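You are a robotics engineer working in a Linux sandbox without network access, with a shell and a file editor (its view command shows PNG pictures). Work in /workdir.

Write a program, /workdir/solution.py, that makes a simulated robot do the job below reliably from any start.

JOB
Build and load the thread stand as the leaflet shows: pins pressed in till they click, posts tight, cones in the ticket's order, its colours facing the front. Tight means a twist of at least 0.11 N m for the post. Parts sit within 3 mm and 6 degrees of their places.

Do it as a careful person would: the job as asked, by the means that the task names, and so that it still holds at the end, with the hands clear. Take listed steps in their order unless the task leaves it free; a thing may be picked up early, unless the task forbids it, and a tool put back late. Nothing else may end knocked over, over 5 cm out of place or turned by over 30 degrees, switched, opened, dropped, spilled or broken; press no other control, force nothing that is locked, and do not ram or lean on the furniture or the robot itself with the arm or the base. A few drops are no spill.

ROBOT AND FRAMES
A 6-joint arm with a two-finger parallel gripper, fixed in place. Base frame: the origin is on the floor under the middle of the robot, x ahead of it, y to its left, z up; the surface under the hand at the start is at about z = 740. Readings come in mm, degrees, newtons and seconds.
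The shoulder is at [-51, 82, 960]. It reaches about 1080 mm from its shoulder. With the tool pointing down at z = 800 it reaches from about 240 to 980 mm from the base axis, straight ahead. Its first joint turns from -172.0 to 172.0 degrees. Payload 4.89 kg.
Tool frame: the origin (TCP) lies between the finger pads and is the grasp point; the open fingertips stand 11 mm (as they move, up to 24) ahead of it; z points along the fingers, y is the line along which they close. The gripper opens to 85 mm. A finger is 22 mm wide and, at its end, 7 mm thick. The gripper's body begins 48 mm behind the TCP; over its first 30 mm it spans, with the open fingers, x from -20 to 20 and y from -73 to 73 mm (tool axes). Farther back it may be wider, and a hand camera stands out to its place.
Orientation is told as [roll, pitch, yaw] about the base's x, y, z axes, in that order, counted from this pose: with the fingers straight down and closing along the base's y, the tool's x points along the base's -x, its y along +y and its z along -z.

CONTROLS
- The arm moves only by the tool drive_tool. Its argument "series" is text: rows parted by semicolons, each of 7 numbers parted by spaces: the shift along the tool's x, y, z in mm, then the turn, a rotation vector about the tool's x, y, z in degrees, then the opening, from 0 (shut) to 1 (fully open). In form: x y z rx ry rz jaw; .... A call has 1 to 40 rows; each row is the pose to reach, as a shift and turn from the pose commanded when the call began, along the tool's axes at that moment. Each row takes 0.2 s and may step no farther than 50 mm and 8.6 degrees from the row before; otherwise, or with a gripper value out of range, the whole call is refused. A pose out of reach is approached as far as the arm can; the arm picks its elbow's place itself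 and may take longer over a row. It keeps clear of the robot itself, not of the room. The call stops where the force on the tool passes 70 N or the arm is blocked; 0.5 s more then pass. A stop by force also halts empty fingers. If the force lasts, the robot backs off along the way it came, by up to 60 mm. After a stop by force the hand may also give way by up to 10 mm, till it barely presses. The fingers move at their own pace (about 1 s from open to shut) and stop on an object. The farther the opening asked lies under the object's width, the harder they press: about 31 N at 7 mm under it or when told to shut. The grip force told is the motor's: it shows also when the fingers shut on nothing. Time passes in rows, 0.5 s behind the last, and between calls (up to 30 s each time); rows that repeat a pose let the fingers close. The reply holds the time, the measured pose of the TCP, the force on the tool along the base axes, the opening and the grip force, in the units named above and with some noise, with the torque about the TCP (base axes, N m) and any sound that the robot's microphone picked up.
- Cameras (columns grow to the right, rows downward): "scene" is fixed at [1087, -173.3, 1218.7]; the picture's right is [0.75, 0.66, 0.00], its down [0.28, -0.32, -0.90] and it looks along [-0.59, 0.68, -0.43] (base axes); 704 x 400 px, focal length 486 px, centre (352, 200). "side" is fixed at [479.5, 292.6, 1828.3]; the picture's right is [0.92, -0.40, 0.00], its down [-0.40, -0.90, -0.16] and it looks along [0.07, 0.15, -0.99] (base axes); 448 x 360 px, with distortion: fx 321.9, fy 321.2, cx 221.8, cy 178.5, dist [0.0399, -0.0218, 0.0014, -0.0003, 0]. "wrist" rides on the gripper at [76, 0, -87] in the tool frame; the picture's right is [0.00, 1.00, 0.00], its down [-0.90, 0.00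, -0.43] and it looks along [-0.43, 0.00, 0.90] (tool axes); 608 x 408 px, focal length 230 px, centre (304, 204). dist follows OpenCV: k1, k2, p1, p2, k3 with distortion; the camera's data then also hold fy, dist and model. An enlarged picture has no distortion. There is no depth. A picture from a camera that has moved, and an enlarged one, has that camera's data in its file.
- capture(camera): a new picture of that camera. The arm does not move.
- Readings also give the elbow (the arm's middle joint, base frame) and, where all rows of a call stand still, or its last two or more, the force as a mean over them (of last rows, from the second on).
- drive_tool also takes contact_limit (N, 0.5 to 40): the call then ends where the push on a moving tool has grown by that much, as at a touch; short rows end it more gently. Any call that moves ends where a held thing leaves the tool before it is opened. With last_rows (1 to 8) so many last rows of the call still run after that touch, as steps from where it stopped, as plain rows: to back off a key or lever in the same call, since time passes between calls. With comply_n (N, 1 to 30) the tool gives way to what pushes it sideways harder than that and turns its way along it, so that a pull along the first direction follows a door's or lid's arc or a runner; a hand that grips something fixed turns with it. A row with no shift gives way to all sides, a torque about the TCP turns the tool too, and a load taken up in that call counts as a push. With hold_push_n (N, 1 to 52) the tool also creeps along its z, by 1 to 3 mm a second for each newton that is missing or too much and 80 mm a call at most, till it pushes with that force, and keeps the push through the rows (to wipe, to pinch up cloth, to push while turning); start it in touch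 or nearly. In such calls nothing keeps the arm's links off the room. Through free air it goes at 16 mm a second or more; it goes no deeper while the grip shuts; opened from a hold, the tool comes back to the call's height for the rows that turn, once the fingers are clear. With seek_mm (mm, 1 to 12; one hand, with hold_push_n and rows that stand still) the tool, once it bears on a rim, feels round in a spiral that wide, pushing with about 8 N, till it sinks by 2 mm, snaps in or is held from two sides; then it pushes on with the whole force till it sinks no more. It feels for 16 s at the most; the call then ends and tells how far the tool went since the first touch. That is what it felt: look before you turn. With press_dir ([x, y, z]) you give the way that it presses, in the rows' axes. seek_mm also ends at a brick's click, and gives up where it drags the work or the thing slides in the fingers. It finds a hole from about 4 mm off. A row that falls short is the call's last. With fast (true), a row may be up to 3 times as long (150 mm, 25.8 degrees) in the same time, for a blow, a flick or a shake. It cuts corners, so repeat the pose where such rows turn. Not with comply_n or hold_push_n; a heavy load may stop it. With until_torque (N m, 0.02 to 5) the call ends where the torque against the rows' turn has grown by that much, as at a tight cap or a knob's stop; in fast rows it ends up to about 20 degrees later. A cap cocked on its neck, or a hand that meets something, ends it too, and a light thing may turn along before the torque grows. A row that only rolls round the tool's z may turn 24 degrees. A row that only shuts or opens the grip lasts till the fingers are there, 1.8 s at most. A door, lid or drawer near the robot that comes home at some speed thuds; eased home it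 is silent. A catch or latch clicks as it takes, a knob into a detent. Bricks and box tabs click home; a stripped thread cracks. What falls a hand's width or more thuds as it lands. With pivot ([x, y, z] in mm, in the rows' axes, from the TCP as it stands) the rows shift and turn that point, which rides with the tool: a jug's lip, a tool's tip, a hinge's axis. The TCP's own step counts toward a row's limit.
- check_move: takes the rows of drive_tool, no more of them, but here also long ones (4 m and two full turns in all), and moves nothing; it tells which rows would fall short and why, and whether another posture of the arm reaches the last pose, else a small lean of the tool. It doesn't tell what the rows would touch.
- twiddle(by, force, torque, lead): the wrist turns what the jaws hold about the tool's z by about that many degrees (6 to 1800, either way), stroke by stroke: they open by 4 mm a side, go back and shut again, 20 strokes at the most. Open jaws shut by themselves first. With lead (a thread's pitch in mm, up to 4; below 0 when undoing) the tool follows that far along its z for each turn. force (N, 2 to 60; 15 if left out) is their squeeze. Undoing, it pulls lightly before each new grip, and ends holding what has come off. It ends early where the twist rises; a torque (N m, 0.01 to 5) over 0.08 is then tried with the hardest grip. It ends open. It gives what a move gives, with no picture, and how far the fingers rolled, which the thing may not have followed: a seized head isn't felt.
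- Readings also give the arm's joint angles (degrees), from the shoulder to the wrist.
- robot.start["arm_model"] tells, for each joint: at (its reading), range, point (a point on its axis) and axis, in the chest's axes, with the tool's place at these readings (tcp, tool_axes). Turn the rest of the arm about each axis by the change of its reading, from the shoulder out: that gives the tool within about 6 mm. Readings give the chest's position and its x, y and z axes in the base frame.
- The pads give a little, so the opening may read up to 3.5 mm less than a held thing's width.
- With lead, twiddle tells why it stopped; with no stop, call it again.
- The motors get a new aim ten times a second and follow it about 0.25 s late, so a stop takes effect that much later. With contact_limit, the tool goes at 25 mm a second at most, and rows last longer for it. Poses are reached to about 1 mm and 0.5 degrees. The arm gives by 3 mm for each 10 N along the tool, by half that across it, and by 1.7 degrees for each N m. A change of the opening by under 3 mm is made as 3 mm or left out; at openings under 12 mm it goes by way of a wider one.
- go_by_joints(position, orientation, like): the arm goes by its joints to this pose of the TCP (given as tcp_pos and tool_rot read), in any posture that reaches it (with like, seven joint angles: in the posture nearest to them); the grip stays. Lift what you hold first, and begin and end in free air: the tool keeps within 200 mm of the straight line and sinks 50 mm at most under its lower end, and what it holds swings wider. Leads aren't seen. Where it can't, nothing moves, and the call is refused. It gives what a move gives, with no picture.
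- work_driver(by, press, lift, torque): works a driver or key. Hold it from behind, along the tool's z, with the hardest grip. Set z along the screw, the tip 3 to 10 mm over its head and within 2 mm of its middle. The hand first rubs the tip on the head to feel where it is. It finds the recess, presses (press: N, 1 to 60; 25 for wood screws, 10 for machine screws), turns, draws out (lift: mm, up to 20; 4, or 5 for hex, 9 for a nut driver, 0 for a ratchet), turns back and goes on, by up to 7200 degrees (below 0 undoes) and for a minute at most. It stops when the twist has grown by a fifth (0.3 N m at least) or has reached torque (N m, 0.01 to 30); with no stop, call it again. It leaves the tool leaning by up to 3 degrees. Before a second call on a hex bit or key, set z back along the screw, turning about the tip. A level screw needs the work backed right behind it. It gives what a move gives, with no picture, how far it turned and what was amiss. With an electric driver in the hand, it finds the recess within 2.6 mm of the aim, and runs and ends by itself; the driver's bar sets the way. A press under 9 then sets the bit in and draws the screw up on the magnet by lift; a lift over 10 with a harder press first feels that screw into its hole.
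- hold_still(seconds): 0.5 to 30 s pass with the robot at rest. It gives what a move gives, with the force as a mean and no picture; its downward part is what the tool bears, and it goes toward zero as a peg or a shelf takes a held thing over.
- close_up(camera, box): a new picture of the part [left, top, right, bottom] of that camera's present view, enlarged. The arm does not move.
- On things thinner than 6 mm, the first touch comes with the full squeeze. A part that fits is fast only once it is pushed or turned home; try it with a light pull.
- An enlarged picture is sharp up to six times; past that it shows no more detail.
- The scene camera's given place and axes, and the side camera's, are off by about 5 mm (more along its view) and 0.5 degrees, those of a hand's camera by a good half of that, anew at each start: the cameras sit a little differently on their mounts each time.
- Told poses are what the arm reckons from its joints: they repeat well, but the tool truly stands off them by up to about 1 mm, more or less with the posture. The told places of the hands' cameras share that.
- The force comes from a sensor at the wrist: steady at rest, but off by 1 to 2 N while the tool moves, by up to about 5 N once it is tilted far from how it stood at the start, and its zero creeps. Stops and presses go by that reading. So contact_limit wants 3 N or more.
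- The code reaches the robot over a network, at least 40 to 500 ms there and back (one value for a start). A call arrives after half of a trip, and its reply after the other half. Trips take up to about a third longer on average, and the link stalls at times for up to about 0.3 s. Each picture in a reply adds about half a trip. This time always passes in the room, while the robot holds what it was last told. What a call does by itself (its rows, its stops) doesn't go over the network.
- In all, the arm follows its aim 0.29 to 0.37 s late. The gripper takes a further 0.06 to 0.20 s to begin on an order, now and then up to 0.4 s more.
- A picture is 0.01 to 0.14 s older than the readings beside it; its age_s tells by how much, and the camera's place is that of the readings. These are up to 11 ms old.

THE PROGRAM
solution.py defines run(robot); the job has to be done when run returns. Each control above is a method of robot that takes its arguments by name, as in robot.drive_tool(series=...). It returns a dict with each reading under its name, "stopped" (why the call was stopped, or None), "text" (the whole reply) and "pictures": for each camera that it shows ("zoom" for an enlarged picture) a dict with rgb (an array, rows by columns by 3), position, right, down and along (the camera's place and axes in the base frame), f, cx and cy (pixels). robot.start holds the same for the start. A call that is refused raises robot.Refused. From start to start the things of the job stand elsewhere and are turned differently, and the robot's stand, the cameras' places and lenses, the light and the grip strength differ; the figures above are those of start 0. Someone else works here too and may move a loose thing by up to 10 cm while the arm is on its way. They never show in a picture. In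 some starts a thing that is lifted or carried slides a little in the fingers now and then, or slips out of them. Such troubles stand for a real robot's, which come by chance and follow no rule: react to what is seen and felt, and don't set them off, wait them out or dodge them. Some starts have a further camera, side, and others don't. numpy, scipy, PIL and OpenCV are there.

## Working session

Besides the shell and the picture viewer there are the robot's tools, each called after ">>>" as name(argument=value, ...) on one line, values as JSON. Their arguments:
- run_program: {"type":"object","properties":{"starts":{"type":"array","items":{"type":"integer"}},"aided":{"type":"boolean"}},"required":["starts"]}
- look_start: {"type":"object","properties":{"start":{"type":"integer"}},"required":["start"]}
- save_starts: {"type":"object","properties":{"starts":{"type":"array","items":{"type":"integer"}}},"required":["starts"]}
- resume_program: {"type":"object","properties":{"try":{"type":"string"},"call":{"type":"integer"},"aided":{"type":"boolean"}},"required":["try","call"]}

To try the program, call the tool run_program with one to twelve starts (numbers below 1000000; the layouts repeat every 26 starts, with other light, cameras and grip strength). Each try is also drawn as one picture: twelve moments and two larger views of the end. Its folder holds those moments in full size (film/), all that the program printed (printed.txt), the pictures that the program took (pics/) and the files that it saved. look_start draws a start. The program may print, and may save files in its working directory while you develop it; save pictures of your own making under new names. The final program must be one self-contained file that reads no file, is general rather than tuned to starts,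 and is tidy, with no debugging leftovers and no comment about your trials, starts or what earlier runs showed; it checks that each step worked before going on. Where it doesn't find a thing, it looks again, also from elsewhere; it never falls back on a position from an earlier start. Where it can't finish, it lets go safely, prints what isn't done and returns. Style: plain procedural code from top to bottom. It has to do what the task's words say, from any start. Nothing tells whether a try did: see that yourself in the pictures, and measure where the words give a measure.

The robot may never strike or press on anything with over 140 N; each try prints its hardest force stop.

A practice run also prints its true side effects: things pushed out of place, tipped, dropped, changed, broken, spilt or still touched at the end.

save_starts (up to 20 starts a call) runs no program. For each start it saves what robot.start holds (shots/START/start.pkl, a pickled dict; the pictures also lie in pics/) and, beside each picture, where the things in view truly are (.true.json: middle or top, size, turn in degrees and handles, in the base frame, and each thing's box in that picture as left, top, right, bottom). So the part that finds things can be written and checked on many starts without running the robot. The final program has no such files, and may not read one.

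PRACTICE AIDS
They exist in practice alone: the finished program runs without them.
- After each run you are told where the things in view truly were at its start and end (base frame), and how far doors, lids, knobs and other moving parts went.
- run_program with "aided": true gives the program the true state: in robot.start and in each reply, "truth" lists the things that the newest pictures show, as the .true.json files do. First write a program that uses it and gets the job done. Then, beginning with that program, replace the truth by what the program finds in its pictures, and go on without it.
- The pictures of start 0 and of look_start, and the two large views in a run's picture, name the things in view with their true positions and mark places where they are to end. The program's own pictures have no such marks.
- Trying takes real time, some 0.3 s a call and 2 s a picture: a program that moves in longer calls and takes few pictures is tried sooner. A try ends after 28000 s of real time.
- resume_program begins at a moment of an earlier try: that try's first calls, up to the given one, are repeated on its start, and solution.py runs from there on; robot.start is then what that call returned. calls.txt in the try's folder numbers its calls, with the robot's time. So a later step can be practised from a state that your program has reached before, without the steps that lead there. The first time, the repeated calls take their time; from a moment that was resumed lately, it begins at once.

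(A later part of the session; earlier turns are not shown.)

>>> run_program(starts=[120,121,122,123,124,125,126,129,132,133])

```text
start 120: the program ran to its end; ended at 1109 s after 420 calls; force stops 0; side effects: none; picture: runs/055_start120/film.png
truly, at the start (base frame, mm): cone seat middle [428.0, 442.0, 751.0], turned -26.0 degrees; embroidery cone middle [866.0, 52.0, 783.0], turned 48.0 degrees; cone seat middle [289.0, 567.0, 751.0], turned -106.0 degrees; embroidery cone middle [916.0, 308.0, 783.0], turned -7.0 degrees; cone seat middle [587.0, 368.0, 751.0], turned 28.0 degrees; embroidery cone middle [816.0, 220.0, 783.0], turned -21.0 degrees; cone seat middle [521.0, 403.0, 751.0], turned 123.0 degrees; embroidery cone middle [1015.0, 284.0, 783.0], turned -13.0 degrees; guide rail middle [788.0, 499.0, 746.0], turned -33.0 degrees; colour ticket middle [635.0, 210.0, 772.0], turned -33.0 degrees; spool pin middle [389.0, 665.0, 788.0], turned -52.0 degrees; spool pin middle [420.0, 625.0, 788.0], turned -52.0 degrees; spool pin middle [450.0, 586.0, 788.0], turned -52.0 degrees; spool pin middle [481.0, 546.0, 788.0], turned -52.0 degrees; post middle [446.0, 690.0, 826.0], turned -52.0 degrees; post middle [519.0, 595.0, 826.0], turned -52.0 degrees
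truly, at the end (base frame, mm): cone seat middle [635.0, 483.0, 771.0], turned 4.0 degrees; embroidery cone middle [635.0, 483.0, 808.0], turned -13.0 degrees; cone seat middle [679.0, 439.0, 771.0], turned -107.0 degrees; embroidery cone middle [679.0, 439.0, 808.0], turned 38.0 degrees; cone seat middle [766.0, 352.0, 771.0], turned 59.0 degrees; embroidery cone middle [723.0, 394.0, 808.0], turned 24.0 degrees; cone seat middle [723.0, 395.0, 771.0], turned 107.0 degrees; embroidery cone middle [767.0, 353.0, 808.0], turned -84.0 degrees; guide rail middle [701.0, 417.0, 916.0], turned 135.0 degrees; colour ticket middle [668.0, 384.0, 784.0], turned -45.0 degrees; spool pin middle [635.0, 483.0, 783.0], turned -75.0 degrees; spool pin middle [678.0, 439.0, 783.0], turned -134.0 degrees; spool pin middle [722.0, 395.0, 783.0], turned 44.0 degrees; spool pin middle [766.0, 351.0, 783.0], turned -106.0 degrees; post middle [596.0, 522.0, 843.0], turned -71.0 degrees; post middle [805.0, 312.0, 843.0], turned -59.0 degrees
Trying again: the cone slipped out of the fingers
Done.

start 121: the program ran to its end; ended at 1328 s after 500 calls; force stops 0; side effects: none; picture: runs/055_start121/film.png
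truly, at the start (base frame, mm): cone seat middle [288.0, 672.0, 751.0], turned -118.0 degrees; embroidery cone middle [853.0, 167.0, 783.0], turned -35.0 degrees; cone seat middle [401.0, 504.0, 751.0], turned 19.0 degrees; embroidery cone middle [836.0, 308.0, 783.0], turned -46.0 degrees; cone seat middle [336.0, 598.0, 751.0], turned 55.0 degrees; embroidery cone middle [649.0, 215.0, 783.0], turned 125.0 degrees; cone seat middle [486.0, 346.0, 751.0], turned 69.0 degrees; embroidery cone middle [927.0, 224.0, 783.0], turned 140.0 degrees; guide rail middle [725.0, 544.0, 746.0], turned -48.0 degrees; colour ticket middle [625.0, 321.0, 772.0], turned -28.0 degrees; spool pin middle [378.0, 762.0, 788.0], turned -37.0 degrees; spool pin middle [418.0, 732.0, 788.0], turned -37.0 degrees; spool pin middle [458.0, 702.0, 788.0], turned -37.0 degrees; spool pin middle [498.0, 672.0, 788.0], turned -37.0 degrees; post middle [426.0, 801.0, 826.0], turned -37.0 degrees; post middle [522.0, 729.0, 826.0], turned -37.0 degrees
truly, at the end (base frame, mm): cone seat middle [695.0, 422.0, 771.0], turned -88.0 degrees; embroidery cone middle [564.0, 552.0, 808.0], turned -94.0 degrees; cone seat middle [608.0, 509.0, 771.0], turned 19.0 degrees; embroidery cone middle [608.0, 508.0, 808.0], turned -90.0 degrees; cone seat middle [651.0, 465.0, 771.0], turned 55.0 degrees; embroidery cone middle [651.0, 465.0, 808.0], turned 80.0 degrees; cone seat middle [564.0, 553.0, 771.0], turned 39.0 degrees; embroidery cone middle [694.0, 422.0, 808.0], turned -106.0 degrees; guide rail middle [630.0, 487.0, 916.0], turned -45.0 degrees; colour ticket middle [597.0, 453.0, 784.0], turned -45.0 degrees; spool pin middle [564.0, 553.0, 783.0], turned -108.0 degrees; spool pin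 middle [608.0, 509.0, 783.0], turned -106.0 degrees; spool pin middle [652.0, 466.0, 783.0], turned 31.0 degrees; spool pin middle [695.0, 422.0, 783.0], turned 1.0 degrees; post middle [525.0, 592.0, 843.0], turned 62.0 degrees; post middle [734.0, 383.0, 843.0], turned -45.0 degrees
Trying again: the post does not stand on its stud
Trying again: the cone slipped out of the fingers
Done.

start 122: the program ran to its end; ended at 1235 s after 458 calls; force stops 0; side effects: none; picture: runs/055_start122/film.png
truly, at the start (base frame, mm): cone seat middle [272.0, 902.0, 751.0], turned -165.0 degrees; embroidery cone middle [651.0, 211.0, 783.0], turned -72.0 degrees; cone seat middle [250.0, 584.0, 751.0], turned 55.0 degrees; embroidery cone middle [813.0, 364.0, 783.0], turned -74.0 degrees; cone seat middle [125.0, 711.0, 751.0], turned 162.0 degrees; embroidery cone middle [724.0, 321.0, 783.0], turned 108.0 degrees; cone seat middle [416.0, 516.0, 751.0], turned -6.0 degrees; embroidery cone middle [808.0, 262.0, 783.0], turned -57.0 degrees; guide rail middle [648.0, 580.0, 746.0], turned -45.0 degrees; colour ticket middle [607.0, 342.0, 772.0], turned -17.0 degrees; spool pin middle [314.0, 764.0, 788.0], turned -46.0 degrees; spool pin middle [348.0, 727.0, 788.0], turned -46.0 degrees; spool pin middle [383.0, 691.0, 788.0], turned -46.0 degrees; spool pin middle [417.0, 655.0, 788.0], turned -46.0 degrees; post middle [368.0, 794.0, 826.0], turned -46.0 degrees; post middle [450.0, 707.0, 826.0], turned -46.0 degrees
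truly, at the end (base frame, mm): cone seat middle [660.0, 457.0, 771.0], turned 164.0 degrees; embroidery cone middle [529.0, 589.0, 808.0], turned -133.0 degrees; cone seat middle [529.0, 588.0, 771.0], turned 86.0 degrees; embroidery cone middle [572.0, 544.0, 808.0], turned -104.0 degrees; cone seat middle [617.0, 500.0, 771.0], turned 163.0 degrees; embroidery cone middle [617.0, 500.0, 808.0], turned 153.0 degrees; cone seat middle [573.0, 544.0, 771.0], turned -6.0 degrees; embroidery cone middle [661.0, 456.0, 808.0], turned 3.0 degrees; guide rail middle [594.0, 523.0, 916.0], turned -45.0 degrees; colour ticket middle [563.0, 492.0, 784.0], turned -45.0 degrees; spool pin middle [529.0, 588.0, 783.0], turned -74.0 degrees; spool pin middle [572.0, 544.0, 783.0], turned 136.0 degrees; spool pin middle [616.0, 500.0, 783.0], turned 30.0 degrees; spool pin middle [660.0, 457.0, 783.0], turned -105.0 degrees; post middle [489.0, 627.0, 843.0], turned -41.0 degrees; post middle [699.0, 418.0, 843.0], turned -42.0 degrees
Trying again: the pin is not in its place
Done.

start 123: the program ran to its end; ended at 1057 s after 380 calls; force stops 0; side effects: none; picture: runs/055_start123/film.png
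truly, at the start (base frame, mm): cone seat middle [460.0, 248.0, 751.0], turned -34.0 degrees; embroidery cone middle [811.0, 17.0, 783.0], turned -177.0 degrees; cone seat middle [364.0, 380.0, 751.0], turned 106.0 degrees; embroidery cone middle [850.0, 197.0, 783.0], turned -177.0 degrees; cone seat middle [393.0, 296.0, 751.0], turned -63.0 degrees; embroidery cone middle [758.0, 123.0, 783.0], turned -176.0 degrees; cone seat middle [240.0, 497.0, 751.0], turned 179.0 degrees; embroidery cone middle [907.0, 84.0, 783.0], turned 38.0 degrees; guide rail middle [655.0, 402.0, 746.0], turned -50.0 degrees; colour ticket middle [583.0, 129.0, 772.0], turned -82.0 degrees; spool pin middle [357.0, 623.0, 788.0], turned -38.0 degrees; spool pin middle [397.0, 593.0, 788.0], turned -38.0 degrees; spool pin middle [437.0, 562.0, 788.0], turned -38.0 degrees; spool pin middle [476.0, 532.0, 788.0], turned -38.0 degrees; post middle [406.0, 661.0, 826.0], turned -38.0 degrees; post middle [501.0, 588.0, 826.0], turned -38.0 degrees
truly, at the end (base frame, mm): cone seat middle [573.0, 333.0, 771.0], turned -49.0 degrees; embroidery cone middle [529.0, 376.0, 808.0], turned 137.0 degrees; cone seat middle [616.0, 289.0, 771.0], turned 105.0 degrees; embroidery cone middle [574.0, 333.0, 808.0], turned 138.0 degrees; cone seat middle [529.0, 376.0, 771.0], turned -93.0 degrees; embroidery cone middle [616.0, 289.0, 808.0], turned -126.0 degrees; cone seat middle [660.0, 245.0, 771.0], turned -151.0 degrees; embroidery cone middle [660.0, 245.0, 808.0], turned 97.0 degrees; guide rail middle [594.0, 311.0, 916.0], turned -45.0 degrees; colour ticket middle [561.0, 280.0, 784.0], turned -45.0 degrees; spool pin middle [528.0, 377.0, 783.0], turned -91.0 degrees; spool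 pin middle [572.0, 333.0, 783.0], turned -106.0 degrees; spool pin middle [616.0, 289.0, 783.0], turned 36.0 degrees; spool pin middle [660.0, 245.0, 783.0], turned 0.0 degrees; post middle [490.0, 416.0, 843.0], turned -44.0 degrees; post middle [699.0, 206.0, 843.0], turned -27.0 degrees
Done.

start 124: the program ran to its end; ended at 1236 s after 446 calls; force stops 0; side effects: none; picture: runs/055_start124/film.png
truly, at the start (base frame, mm): cone seat middle [286.0, 474.0, 751.0], turned -140.0 degrees; embroidery cone middle [737.0, 151.0, 783.0], turned -55.0 degrees; cone seat middle [476.0, 373.0, 751.0], turned 154.0 degrees; embroidery cone middle [783.0, 280.0, 783.0], turned -70.0 degrees; cone seat middle [453.0, 292.0, 751.0], turned -69.0 degrees; embroidery cone middle [648.0, 212.0, 783.0], turned 140.0 degrees; cone seat middle [360.0, 398.0, 751.0], turned 58.0 degrees; embroidery cone middle [828.0, 195.0, 783.0], turned -81.0 degrees; guide rail middle [473.0, 453.0, 746.0], turned 134.0 degrees; colour ticket middle [557.0, 241.0, 772.0], turned -62.0 degrees; spool pin middle [330.0, 735.0, 788.0], turned -43.0 degrees; spool pin middle [367.0, 700.0, 788.0], turned -43.0 degrees; spool pin middle [403.0, 666.0, 788.0], turned -43.0 degrees; spool pin middle [440.0, 632.0, 788.0], turned -43.0 degrees; post middle [382.0, 768.0, 826.0], turned -43.0 degrees; post middle [470.0, 687.0, 826.0], turned -43.0 degrees
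truly, at the end (base frame, mm): cone seat middle [616.0, 431.0, 771.0], turned -140.0 degrees; embroidery cone middle [529.0, 517.0, 808.0], turned -117.0 degrees; cone seat middle [660.0, 386.0, 771.0], turned -177.0 degrees; embroidery cone middle [573.0, 473.0, 808.0], turned -118.0 degrees; cone seat middle [529.0, 517.0, 771.0], turned -99.0 degrees; embroidery cone middle [616.0, 430.0, 808.0], turned -176.0 degrees; cone seat middle [572.0, 474.0, 771.0], turned 58.0 degrees; embroidery cone middle [660.0, 386.0, 808.0], turned 57.0 degrees; guide rail middle [594.0, 452.0, 916.0], turned -45.0 degrees; colour ticket middle [562.0, 421.0, 784.0], turned -45.0 degrees; spool pin middle [528.0, 518.0, 783.0], turned -91.0 degrees; spool pin middle [572.0, 474.0, 783.0], turned -121.0 degrees; spool pin middle [616.0, 430.0, 783.0], turned 30.0 degrees; spool pin middle [660.0, 386.0, 783.0], turned -89.0 degrees; post middle [489.0, 557.0, 843.0], turned -41.0 degrees; post middle [699.0, 347.0, 843.0], turned -41.0 degrees
Trying again: the cone slipped out of the fingers
Done.

start 125: the program ran to its end; ended at 991 s after 368 calls; force stops 0; side effects: none; picture: runs/055_start125/film.png
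truly, at the start (base frame, mm): cone seat middle [272.0, 688.0, 751.0], turned 99.0 degrees; embroidery cone middle [813.0, 119.0, 783.0], turned -16.0 degrees; cone seat middle [453.0, 862.0, 751.0], turned -155.0 degrees; embroidery cone middle [908.0, 345.0, 783.0], turned -31.0 degrees; cone seat middle [369.0, 605.0, 751.0], turned -73.0 degrees; embroidery cone middle [736.0, 227.0, 783.0], turned -52.0 degrees; cone seat middle [448.0, 479.0, 751.0], turned -77.0 degrees; embroidery cone middle [943.0, 270.0, 783.0], turned -23.0 degrees; guide rail middle [766.0, 506.0, 746.0], turned -58.0 degrees; colour ticket middle [559.0, 305.0, 772.0], turned -61.0 degrees; spool pin middle [387.0, 692.0, 788.0], turned -32.0 degrees; spool pin middle [429.0, 665.0, 788.0], turned -32.0 degrees; spool pin middle [471.0, 639.0, 788.0], turned -32.0 degrees; spool pin middle [513.0, 612.0, 788.0], turned -32.0 degrees; post middle [431.0, 735.0, 826.0], turned -32.0 degrees; post middle [533.0, 671.0, 826.0], turned -32.0 degrees
truly, at the end (base frame, mm): cone seat middle [687.0, 430.0, 771.0], turned 99.0 degrees; embroidery cone middle [598.0, 518.0, 808.0], turned -76.0 degrees; cone seat middle [731.0, 386.0, 771.0], turned 161.0 degrees; embroidery cone middle [643.0, 474.0, 808.0], turned 14.0 degrees; cone seat middle [643.0, 474.0, 771.0], turned -73.0 degrees; embroidery cone middle [687.0, 429.0, 808.0], turned -7.0 degrees; cone seat middle [599.0, 517.0, 771.0], turned -33.0 degrees; embroidery cone middle [731.0, 386.0, 808.0], turned -67.0 degrees; guide rail middle [665.0, 452.0, 916.0], turned 135.0 degrees; colour ticket middle [631.0, 419.0, 784.0], turned -45.0 degrees; spool pin middle [599.0, 518.0, 783.0], turned -75.0 degrees; spool pin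 middle [687.0, 430.0, 783.0], turned 45.0 degrees; spool pin middle [731.0, 387.0, 783.0], turned 30.0 degrees; spool pin middle [643.0, 474.0, 783.0], turned 1.0 degrees; post middle [559.0, 556.0, 843.0], turned -28.0 degrees; post middle [770.0, 348.0, 843.0], turned -41.0 degrees
Done.

start 126: the program ran to its end; ended at 1155 s after 401 calls; force stops 0; side effects: none; picture: runs/055_start126/film.png
truly, at the start (base frame, mm): cone seat middle [391.0, 418.0, 751.0], turned 61.0 degrees; embroidery cone middle [799.0, 195.0, 783.0], turned -75.0 degrees; cone seat middle [320.0, 700.0, 751.0], turned -95.0 degrees; embroidery cone middle [884.0, 353.0, 783.0], turned -80.0 degrees; cone seat middle [519.0, 375.0, 751.0], turned -164.0 degrees; embroidery cone middle [714.0, 216.0, 783.0], turned -55.0 degrees; cone seat middle [426.0, 514.0, 751.0], turned 100.0 degrees; embroidery cone middle [828.0, 288.0, 783.0], turned 24.0 degrees; guide rail middle [683.0, 573.0, 746.0], turned -43.0 degrees; colour ticket middle [561.0, 282.0, 772.0], turned -63.0 degrees; spool pin middle [385.0, 802.0, 788.0], turned -51.0 degrees; spool pin middle [417.0, 763.0, 788.0], turned -51.0 degrees; spool pin middle [449.0, 725.0, 788.0], turned -51.0 degrees; spool pin middle [481.0, 686.0, 788.0], turned -51.0 degrees; post middle [441.0, 828.0, 826.0], turned -51.0 degrees; post middle [518.0, 736.0, 826.0], turned -51.0 degrees
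truly, at the end (base frame, mm): cone seat middle [563.0, 554.0, 771.0], turned 31.0 degrees; embroidery cone middle [564.0, 553.0, 808.0], turned -120.0 degrees; cone seat middle [695.0, 422.0, 771.0], turned -125.0 degrees; embroidery cone middle [608.0, 510.0, 808.0], turned -125.0 degrees; cone seat middle [607.0, 510.0, 771.0], turned -164.0 degrees; embroidery cone middle [651.0, 467.0, 808.0], turned -22.0 degrees; cone seat middle [651.0, 467.0, 771.0], turned 85.0 degrees; embroidery cone middle [695.0, 422.0, 808.0], turned 84.0 degrees; guide rail middle [629.0, 488.0, 916.0], turned -45.0 degrees; colour ticket middle [596.0, 457.0, 784.0], turned -45.0 degrees; spool pin middle [564.0, 554.0, 783.0], turned -91.0 degrees; spool pin middle [607.0, 510.0, 783.0], turned -119.0 degrees; spool pin middle [651.0, 466.0, 783.0], turned 15.0 degrees; spool pin middle [695.0, 422.0, 783.0], turned 1.0 degrees; post middle [525.0, 593.0, 843.0], turned -41.0 degrees; post middle [734.0, 383.0, 843.0], turned -57.0 degrees
Trying again: the cone slipped out of the fingers
Done.

start 129: the program ran to its end; ended at 1048 s after 375 calls; force stops 0; side effects: none; picture: runs/055_start129/film.png
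truly, at the start (base frame, mm): cone seat middle [427.0, 418.0, 751.0], turned -71.0 degrees; embroidery cone middle [707.0, 155.0, 783.0], turned -20.0 degrees; cone seat middle [542.0, 399.0, 751.0], turned -80.0 degrees; embroidery cone middle [860.0, 362.0, 783.0], turned 53.0 degrees; cone seat middle [539.0, 743.0, 751.0], turned -92.0 degrees; embroidery cone middle [780.0, 228.0, 783.0], turned -39.0 degrees; cone seat middle [345.0, 570.0, 751.0], turned -115.0 degrees; embroidery cone middle [929.0, 299.0, 783.0], turned -28.0 degrees; guide rail middle [666.0, 566.0, 746.0], turned -45.0 degrees; colour ticket middle [609.0, 323.0, 772.0], turned -47.0 degrees; spool pin middle [305.0, 721.0, 788.0], turned -31.0 degrees; spool pin middle [348.0, 695.0, 788.0], turned -31.0 degrees; spool pin middle [391.0, 670.0, 788.0], turned -31.0 degrees; spool pin middle [433.0, 644.0, 788.0], turned -31.0 degrees; post middle [349.0, 765.0, 826.0], turned -31.0 degrees; post middle [452.0, 703.0, 826.0], turned -31.0 degrees
truly, at the end (base frame, mm): cone seat middle [651.0, 466.0, 771.0], turned -71.0 degrees; embroidery cone middle [564.0, 554.0, 808.0], turned -80.0 degrees; cone seat middle [564.0, 554.0, 771.0], turned -35.0 degrees; embroidery cone middle [608.0, 510.0, 808.0], turned 8.0 degrees; cone seat middle [694.0, 422.0, 771.0], turned -107.0 degrees; embroidery cone middle [650.0, 466.0, 808.0], turned 7.0 degrees; cone seat middle [607.0, 510.0, 771.0], turned -116.0 degrees; embroidery cone middle [695.0, 422.0, 808.0], turned -73.0 degrees; guide rail middle [629.0, 488.0, 916.0], turned 135.0 degrees; colour ticket middle [595.0, 455.0, 784.0], turned -45.0 degrees; spool pin middle [563.0, 554.0, 783.0], turned 15.0 degrees; spool pin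 middle [607.0, 510.0, 783.0], turned 75.0 degrees; spool pin middle [651.0, 466.0, 783.0], turned 30.0 degrees; spool pin middle [695.0, 422.0, 783.0], turned -105.0 degrees; post middle [524.0, 593.0, 843.0], turned -14.0 degrees; post middle [733.0, 383.0, 843.0], turned -41.0 degrees
Trying again: the seat is not where it was seen
Done.

start 132: the program ran to its end; ended at 1208 s after 459 calls; force stops 0; side effects: none; picture: runs/055_start132/film.png
truly, at the start (base frame, mm): cone seat middle [380.0, 414.0, 751.0], turned 171.0 degrees; embroidery cone middle [707.0, 145.0, 783.0], turned 139.0 degrees; cone seat middle [433.0, 347.0, 751.0], turned 77.0 degrees; embroidery cone middle [682.0, 292.0, 783.0], turned 122.0 degrees; cone seat middle [204.0, 672.0, 751.0], turned 169.0 degrees; embroidery cone middle [598.0, 214.0, 783.0], turned -73.0 degrees; cone seat middle [303.0, 578.0, 751.0], turned -134.0 degrees; embroidery cone middle [777.0, 198.0, 783.0], turned -78.0 degrees; guide rail middle [582.0, 530.0, 746.0], turned -47.0 degrees; colour ticket middle [524.0, 267.0, 772.0], turned -56.0 degrees; spool pin middle [307.0, 826.0, 788.0], turned -59.0 degrees; spool pin middle [333.0, 784.0, 788.0], turned -59.0 degrees; spool pin middle [358.0, 741.0, 788.0], turned -59.0 degrees; spool pin middle [384.0, 698.0, 788.0], turned -59.0 degrees; post middle [366.0, 844.0, 826.0], turned -59.0 degrees; post middle [428.0, 741.0, 826.0], turned -59.0 degrees
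truly, at the end (base frame, mm): cone seat middle [501.0, 475.0, 771.0], turned 170.0 degrees; embroidery cone middle [458.0, 518.0, 808.0], turned 79.0 degrees; cone seat middle [457.0, 518.0, 771.0], turned 32.0 degrees; embroidery cone middle [502.0, 474.0, 808.0], turned 136.0 degrees; cone seat middle [589.0, 387.0, 771.0], turned -161.0 degrees; embroidery cone middle [545.0, 431.0, 808.0], turned -13.0 degrees; cone seat middle [545.0, 430.0, 771.0], turned -134.0 degrees; embroidery cone middle [588.0, 386.0, 808.0], turned 22.0 degrees; guide rail middle [523.0, 453.0, 916.0], turned 135.0 degrees; colour ticket middle [489.0, 419.0, 784.0], turned -45.0 degrees; spool pin middle [457.0, 518.0, 783.0], turned -75.0 degrees; spool pin middle [501.0, 474.0, 783.0], turned -121.0 degrees; spool pin middle [545.0, 430.0, 783.0], turned -150.0 degrees; spool pin middle [589.0, 387.0, 783.0], turned -106.0 degrees; post middle [419.0, 557.0, 843.0], turned -55.0 degrees; post middle [628.0, 348.0, 843.0], turned -55.0 degrees
Trying again: the cone slipped out of the fingers
Trying again: the cone slipped out of the fingers
Trying again: the cone slipped out of the fingers
Done.

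start 133: the program ran to its end; ended at 927 s after 335 calls; force stops 0; side effects: wk stand seat4 on the floor; picture: runs/055_start133/film.png
truly, at the start (base frame, mm): cone seat middle [355.0, 552.0, 751.0], turned 26.0 degrees; embroidery cone middle [765.0, 105.0, 783.0], turned -65.0 degrees; cone seat middle [251.0, 551.0, 751.0], turned 164.0 degrees; embroidery cone middle [826.0, 338.0, 783.0], turned -24.0 degrees; cone seat middle [485.0, 377.0, 751.0], turned 148.0 degrees; embroidery cone middle [739.0, 207.0, 783.0], turned -32.0 degrees; cone seat middle [369.0, 454.0, 751.0], turned 155.0 degrees; embroidery cone middle [845.0, 250.0, 783.0], turned -30.0 degrees; guide rail middle [658.0, 507.0, 746.0], turned -49.0 degrees; colour ticket middle [564.0, 259.0, 772.0], turned -83.0 degrees; spool pin middle [288.0, 725.0, 788.0], turned -37.0 degrees; spool pin middle [328.0, 695.0, 788.0], turned -37.0 degrees; spool pin middle [367.0, 665.0, 788.0], turned -37.0 degrees; spool pin middle [407.0, 634.0, 788.0], turned -37.0 degrees; post middle [336.0, 764.0, 826.0], turned -37.0 degrees; post middle [432.0, 691.0, 826.0], turned -37.0 degrees
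truly, at the end (base frame, mm): cone seat middle [355.0, 552.0, 751.0], turned 26.0 degrees; embroidery cone middle [765.0, 105.0, 783.0], turned -65.0 degrees; cone seat middle [251.0, 551.0, 751.0], turned 164.0 degrees; embroidery cone middle [826.0, 338.0, 783.0], turned -24.0 degrees; cone seat middle [485.0, 377.0, 751.0], turned 148.0 degrees; embroidery cone middle [739.0, 207.0, 783.0], turned -32.0 degrees; cone seat middle [116.0, 271.0, 14.0], turned -75.0 degrees; embroidery cone middle [845.0, 250.0, 783.0], turned -30.0 degrees; guide rail middle [658.0, 507.0, 746.0], turned -49.0 degrees; colour ticket middle [564.0, 259.0, 772.0], turned -83.0 degrees; spool pin middle [528.0, 518.0, 783.0], turned -61.0 degrees; spool pin middle [572.0, 474.0, 783.0], turned -119.0 degrees; spool pin middle [616.0, 431.0, 783.0], turned 15.0 degrees; spool pin middle [660.0, 387.0, 783.0], turned 0.0 degrees; post middle [489.0, 557.0, 843.0], turned -11.0 degrees; post middle [699.0, 348.0, 843.0], turned -44.0 degrees
Trying again: the pin slipped out of the fingers
Trying again: the seat slipped out of the fingers
Not done: seats, cones, rail, ticket (the seat lies where the fingers cannot get at it).
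```

View /workdir/runs/055_start133/film.png

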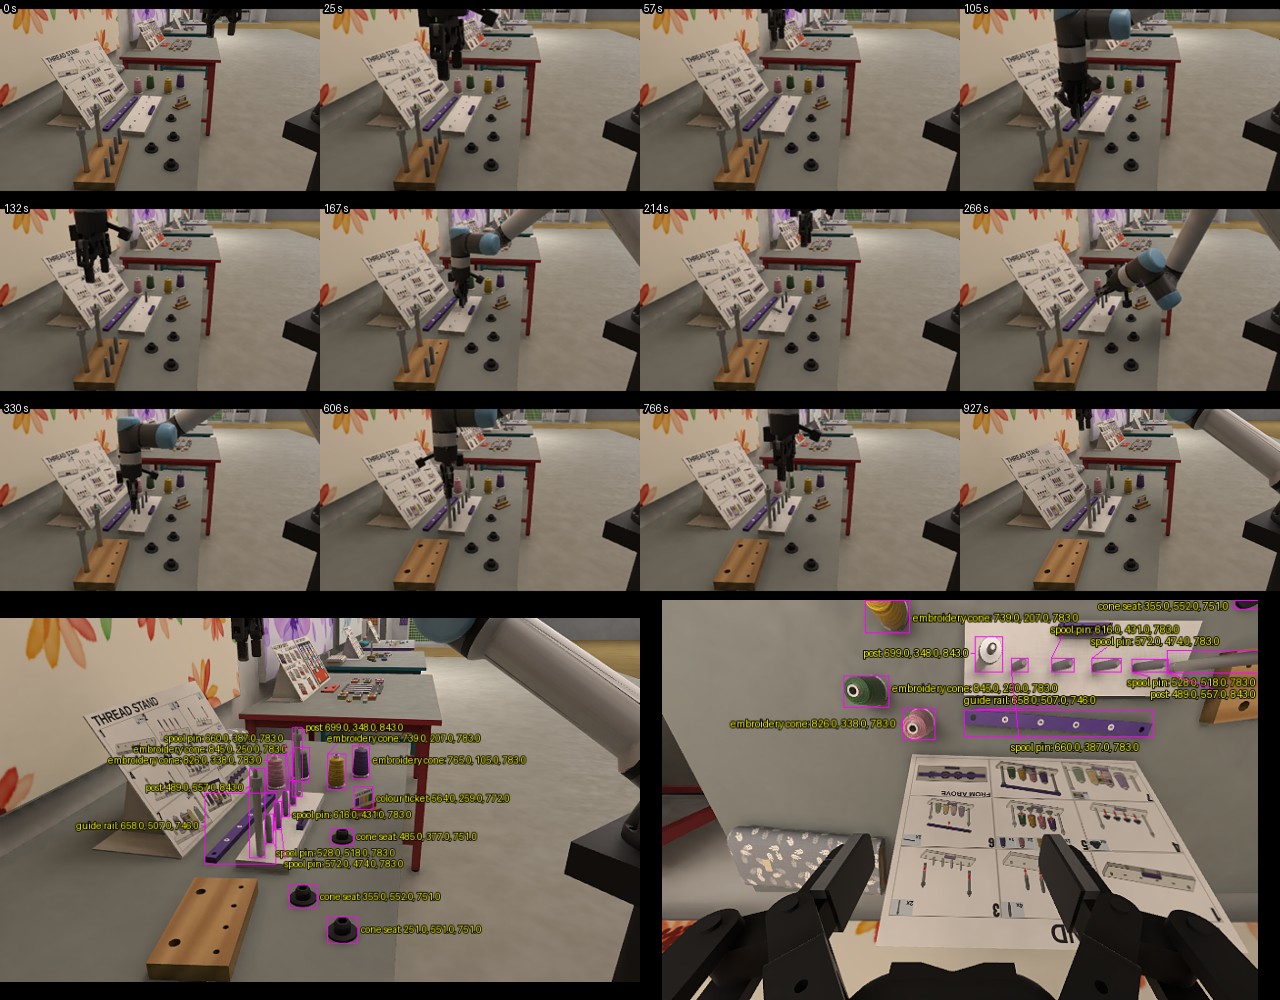

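```bash
cd /workdir && ls runs/055_start133 | head; wc -l runs/055_start133/calls.txt; sed -n 165,335p runs/055_start133/calls.txt | cut -c1-210; ls runs/055_start133/pics | wc -l
```

```text
calls.txt
film
film.png
pics
printed.txt
solution.py
335 runs/055_start133/calls.txt
165 371.0 s drive_tool
166 372.8 s drive_tool
167 372.9 s capture
168 380.1 s drive_tool
169 381.5 s drive_tool
170 382.7 s drive_tool
171 384.3 s drive_tool
172 447.4 s twiddle
173 492.8 s twiddle
174 493.9 s drive_tool
175 495.9 s drive_tool
176 497.4 s drive_tool
177 499.4 s drive_tool
178 503.1 s drive_tool
179 504.7 s drive_tool
180 506.3 s drive_tool
181 511.3 s drive_tool
182 511.5 s capture
183 515.8 s drive_tool
184 517.8 s drive_tool
185 518.0 s close_up
186 519.5 s drive_tool
187 523.1 s drive_tool
188 524.7 s drive_tool
189 527.2 s drive_tool
190 528.9 s drive_tool
191 531.9 s drive_tool
192 532.0 s capture
193 539.2 s drive_tool
194 540.6 s drive_tool
195 541.8 s drive_tool
196 543.2 s drive_tool
197 606.0 s twiddle
198 651.2 s twiddle
199 652.4 s drive_tool
200 654.4 s drive_tool
201 655.8 s drive_tool
202 657.4 s drive_tool
203 660.9 s drive_tool
204 662.5 s drive_tool
205 664.2 s drive_tool
206 666.4 s drive_tool
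207 666.5 s capture
208 671.0 s drive_tool
209 674.4 s drive_tool
210 674.6 s close_up
211 676.1 s drive_tool
212 678.9 s drive_tool
213 680.5 s drive_tool
214 682.5 s drive_tool
215 685.3 s drive_tool
216 687.5 s drive_tool
217 688.9 s drive_tool
218 689.1 s capture
219 692.0 s drive_tool
220 692.2 s capture
221 697.9 s drive_tool
222 699.7 s drive_tool
223 699.9 s close_up
224 703.0 s drive_tool
225 703.2 s close_up
226 706.1 s drive_tool
227 706.3 s close_up
228 709.2 s drive_tool
229 709.4 s close_up
230 715.1 s drive_tool
231 715.3 s close_up
232 718.5 s drive_tool
233 718.7 s close_up
234 721.6 s drive_tool
235 721.8 s close_up
236 724.7 s drive_tool
237 724.9 s close_up
238 732.1 s drive_tool
239 732.3 s close_up
240 735.4 s drive_tool
241 735.6 s close_up
242 738.5 s drive_tool
243 738.7 s close_up
244 741.6 s drive_tool
245 741.8 s close_up
246 746.6 s drive_tool
247 746.8 s close_up
248 750.0 s drive_tool
249 750.2 s close_up
250 752.7 s drive_tool
251 752.9 s close_up
252 755.6 s drive_tool
253 755.8 s close_up
254 762.6 s drive_tool
255 762.8 s close_up
256 765.9 s drive_tool
257 766.1 s close_up
258 769.0 s drive_tool
259 769.2 s close_up
260 772.1 s drive_tool
261 772.3 s close_up
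262 781.1 s drive_tool
263 781.3 s close_up
264 784.4 s drive_tool
265 784.6 s close_up
266 787.3 s drive_tool
267 787.5 s close_up
268 790.2 s drive_tool
269 790.4 s close_up
270 797.4 s drive_tool
271 797.7 s close_up
272 800.8 s drive_tool
273 801.0 s close_up
274 803.7 s drive_tool
275 804.0 s close_up
276 806.7 s drive_tool
277 806.9 s close_up
278 814.7 s drive_tool
279 814.9 s close_up
280 818.0 s drive_tool
281 818.2 s close_up
282 821.1 s drive_tool
283 821.3 s close_up
284 824.2 s drive_tool
285 824.3 s close_up
286 832.0 s drive_tool
287 832.2 s close_up
288 835.3 s drive_tool
289 835.5 s close_up
290 837.8 s drive_tool
291 838.0 s close_up
292 840.7 s drive_tool
293 840.9 s close_up
294 850.1 s drive_tool
295 850.4 s close_up
296 853.1 s drive_tool
297 853.3 s close_up
298 856.0 s drive_tool
299 856.2 s close_up
300 858.7 s drive_tool
301 858.9 s close_up
302 864.9 s drive_tool
303 865.0 s close_up
304 868.2 s drive_tool
305 868.4 s close_up
306 871.1 s drive_tool
307 871.4 s close_up
308 874.1 s drive_tool
309 874.3 s close_up
310 883.4 s drive_tool
311 883.6 s close_up
312 886.5 s drive_tool
313 886.7 s close_up
314 889.7 s drive_tool
315 889.9 s close_up
316 892.8 s drive_tool
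317 893.0 s close_up
318 898.6 s drive_tool
319 898.8 s close_up
320 900.7 s drive_tool
321 900.9 s close_up
322 903.4 s drive_tool
323 903.6 s close_up
324 905.9 s drive_tool
325 906.4 s close_up
326 911.6 s drive_tool
327 911.8 s close_up
328 913.8 s drive_tool
329 914.0 s close_up
330 916.3 s drive_tool
331 916.4 s close_up
332 918.5 s drive_tool
333 918.7 s close_up
334 925.4 s drive_tool
335 927.0 s drive_tool
220
```

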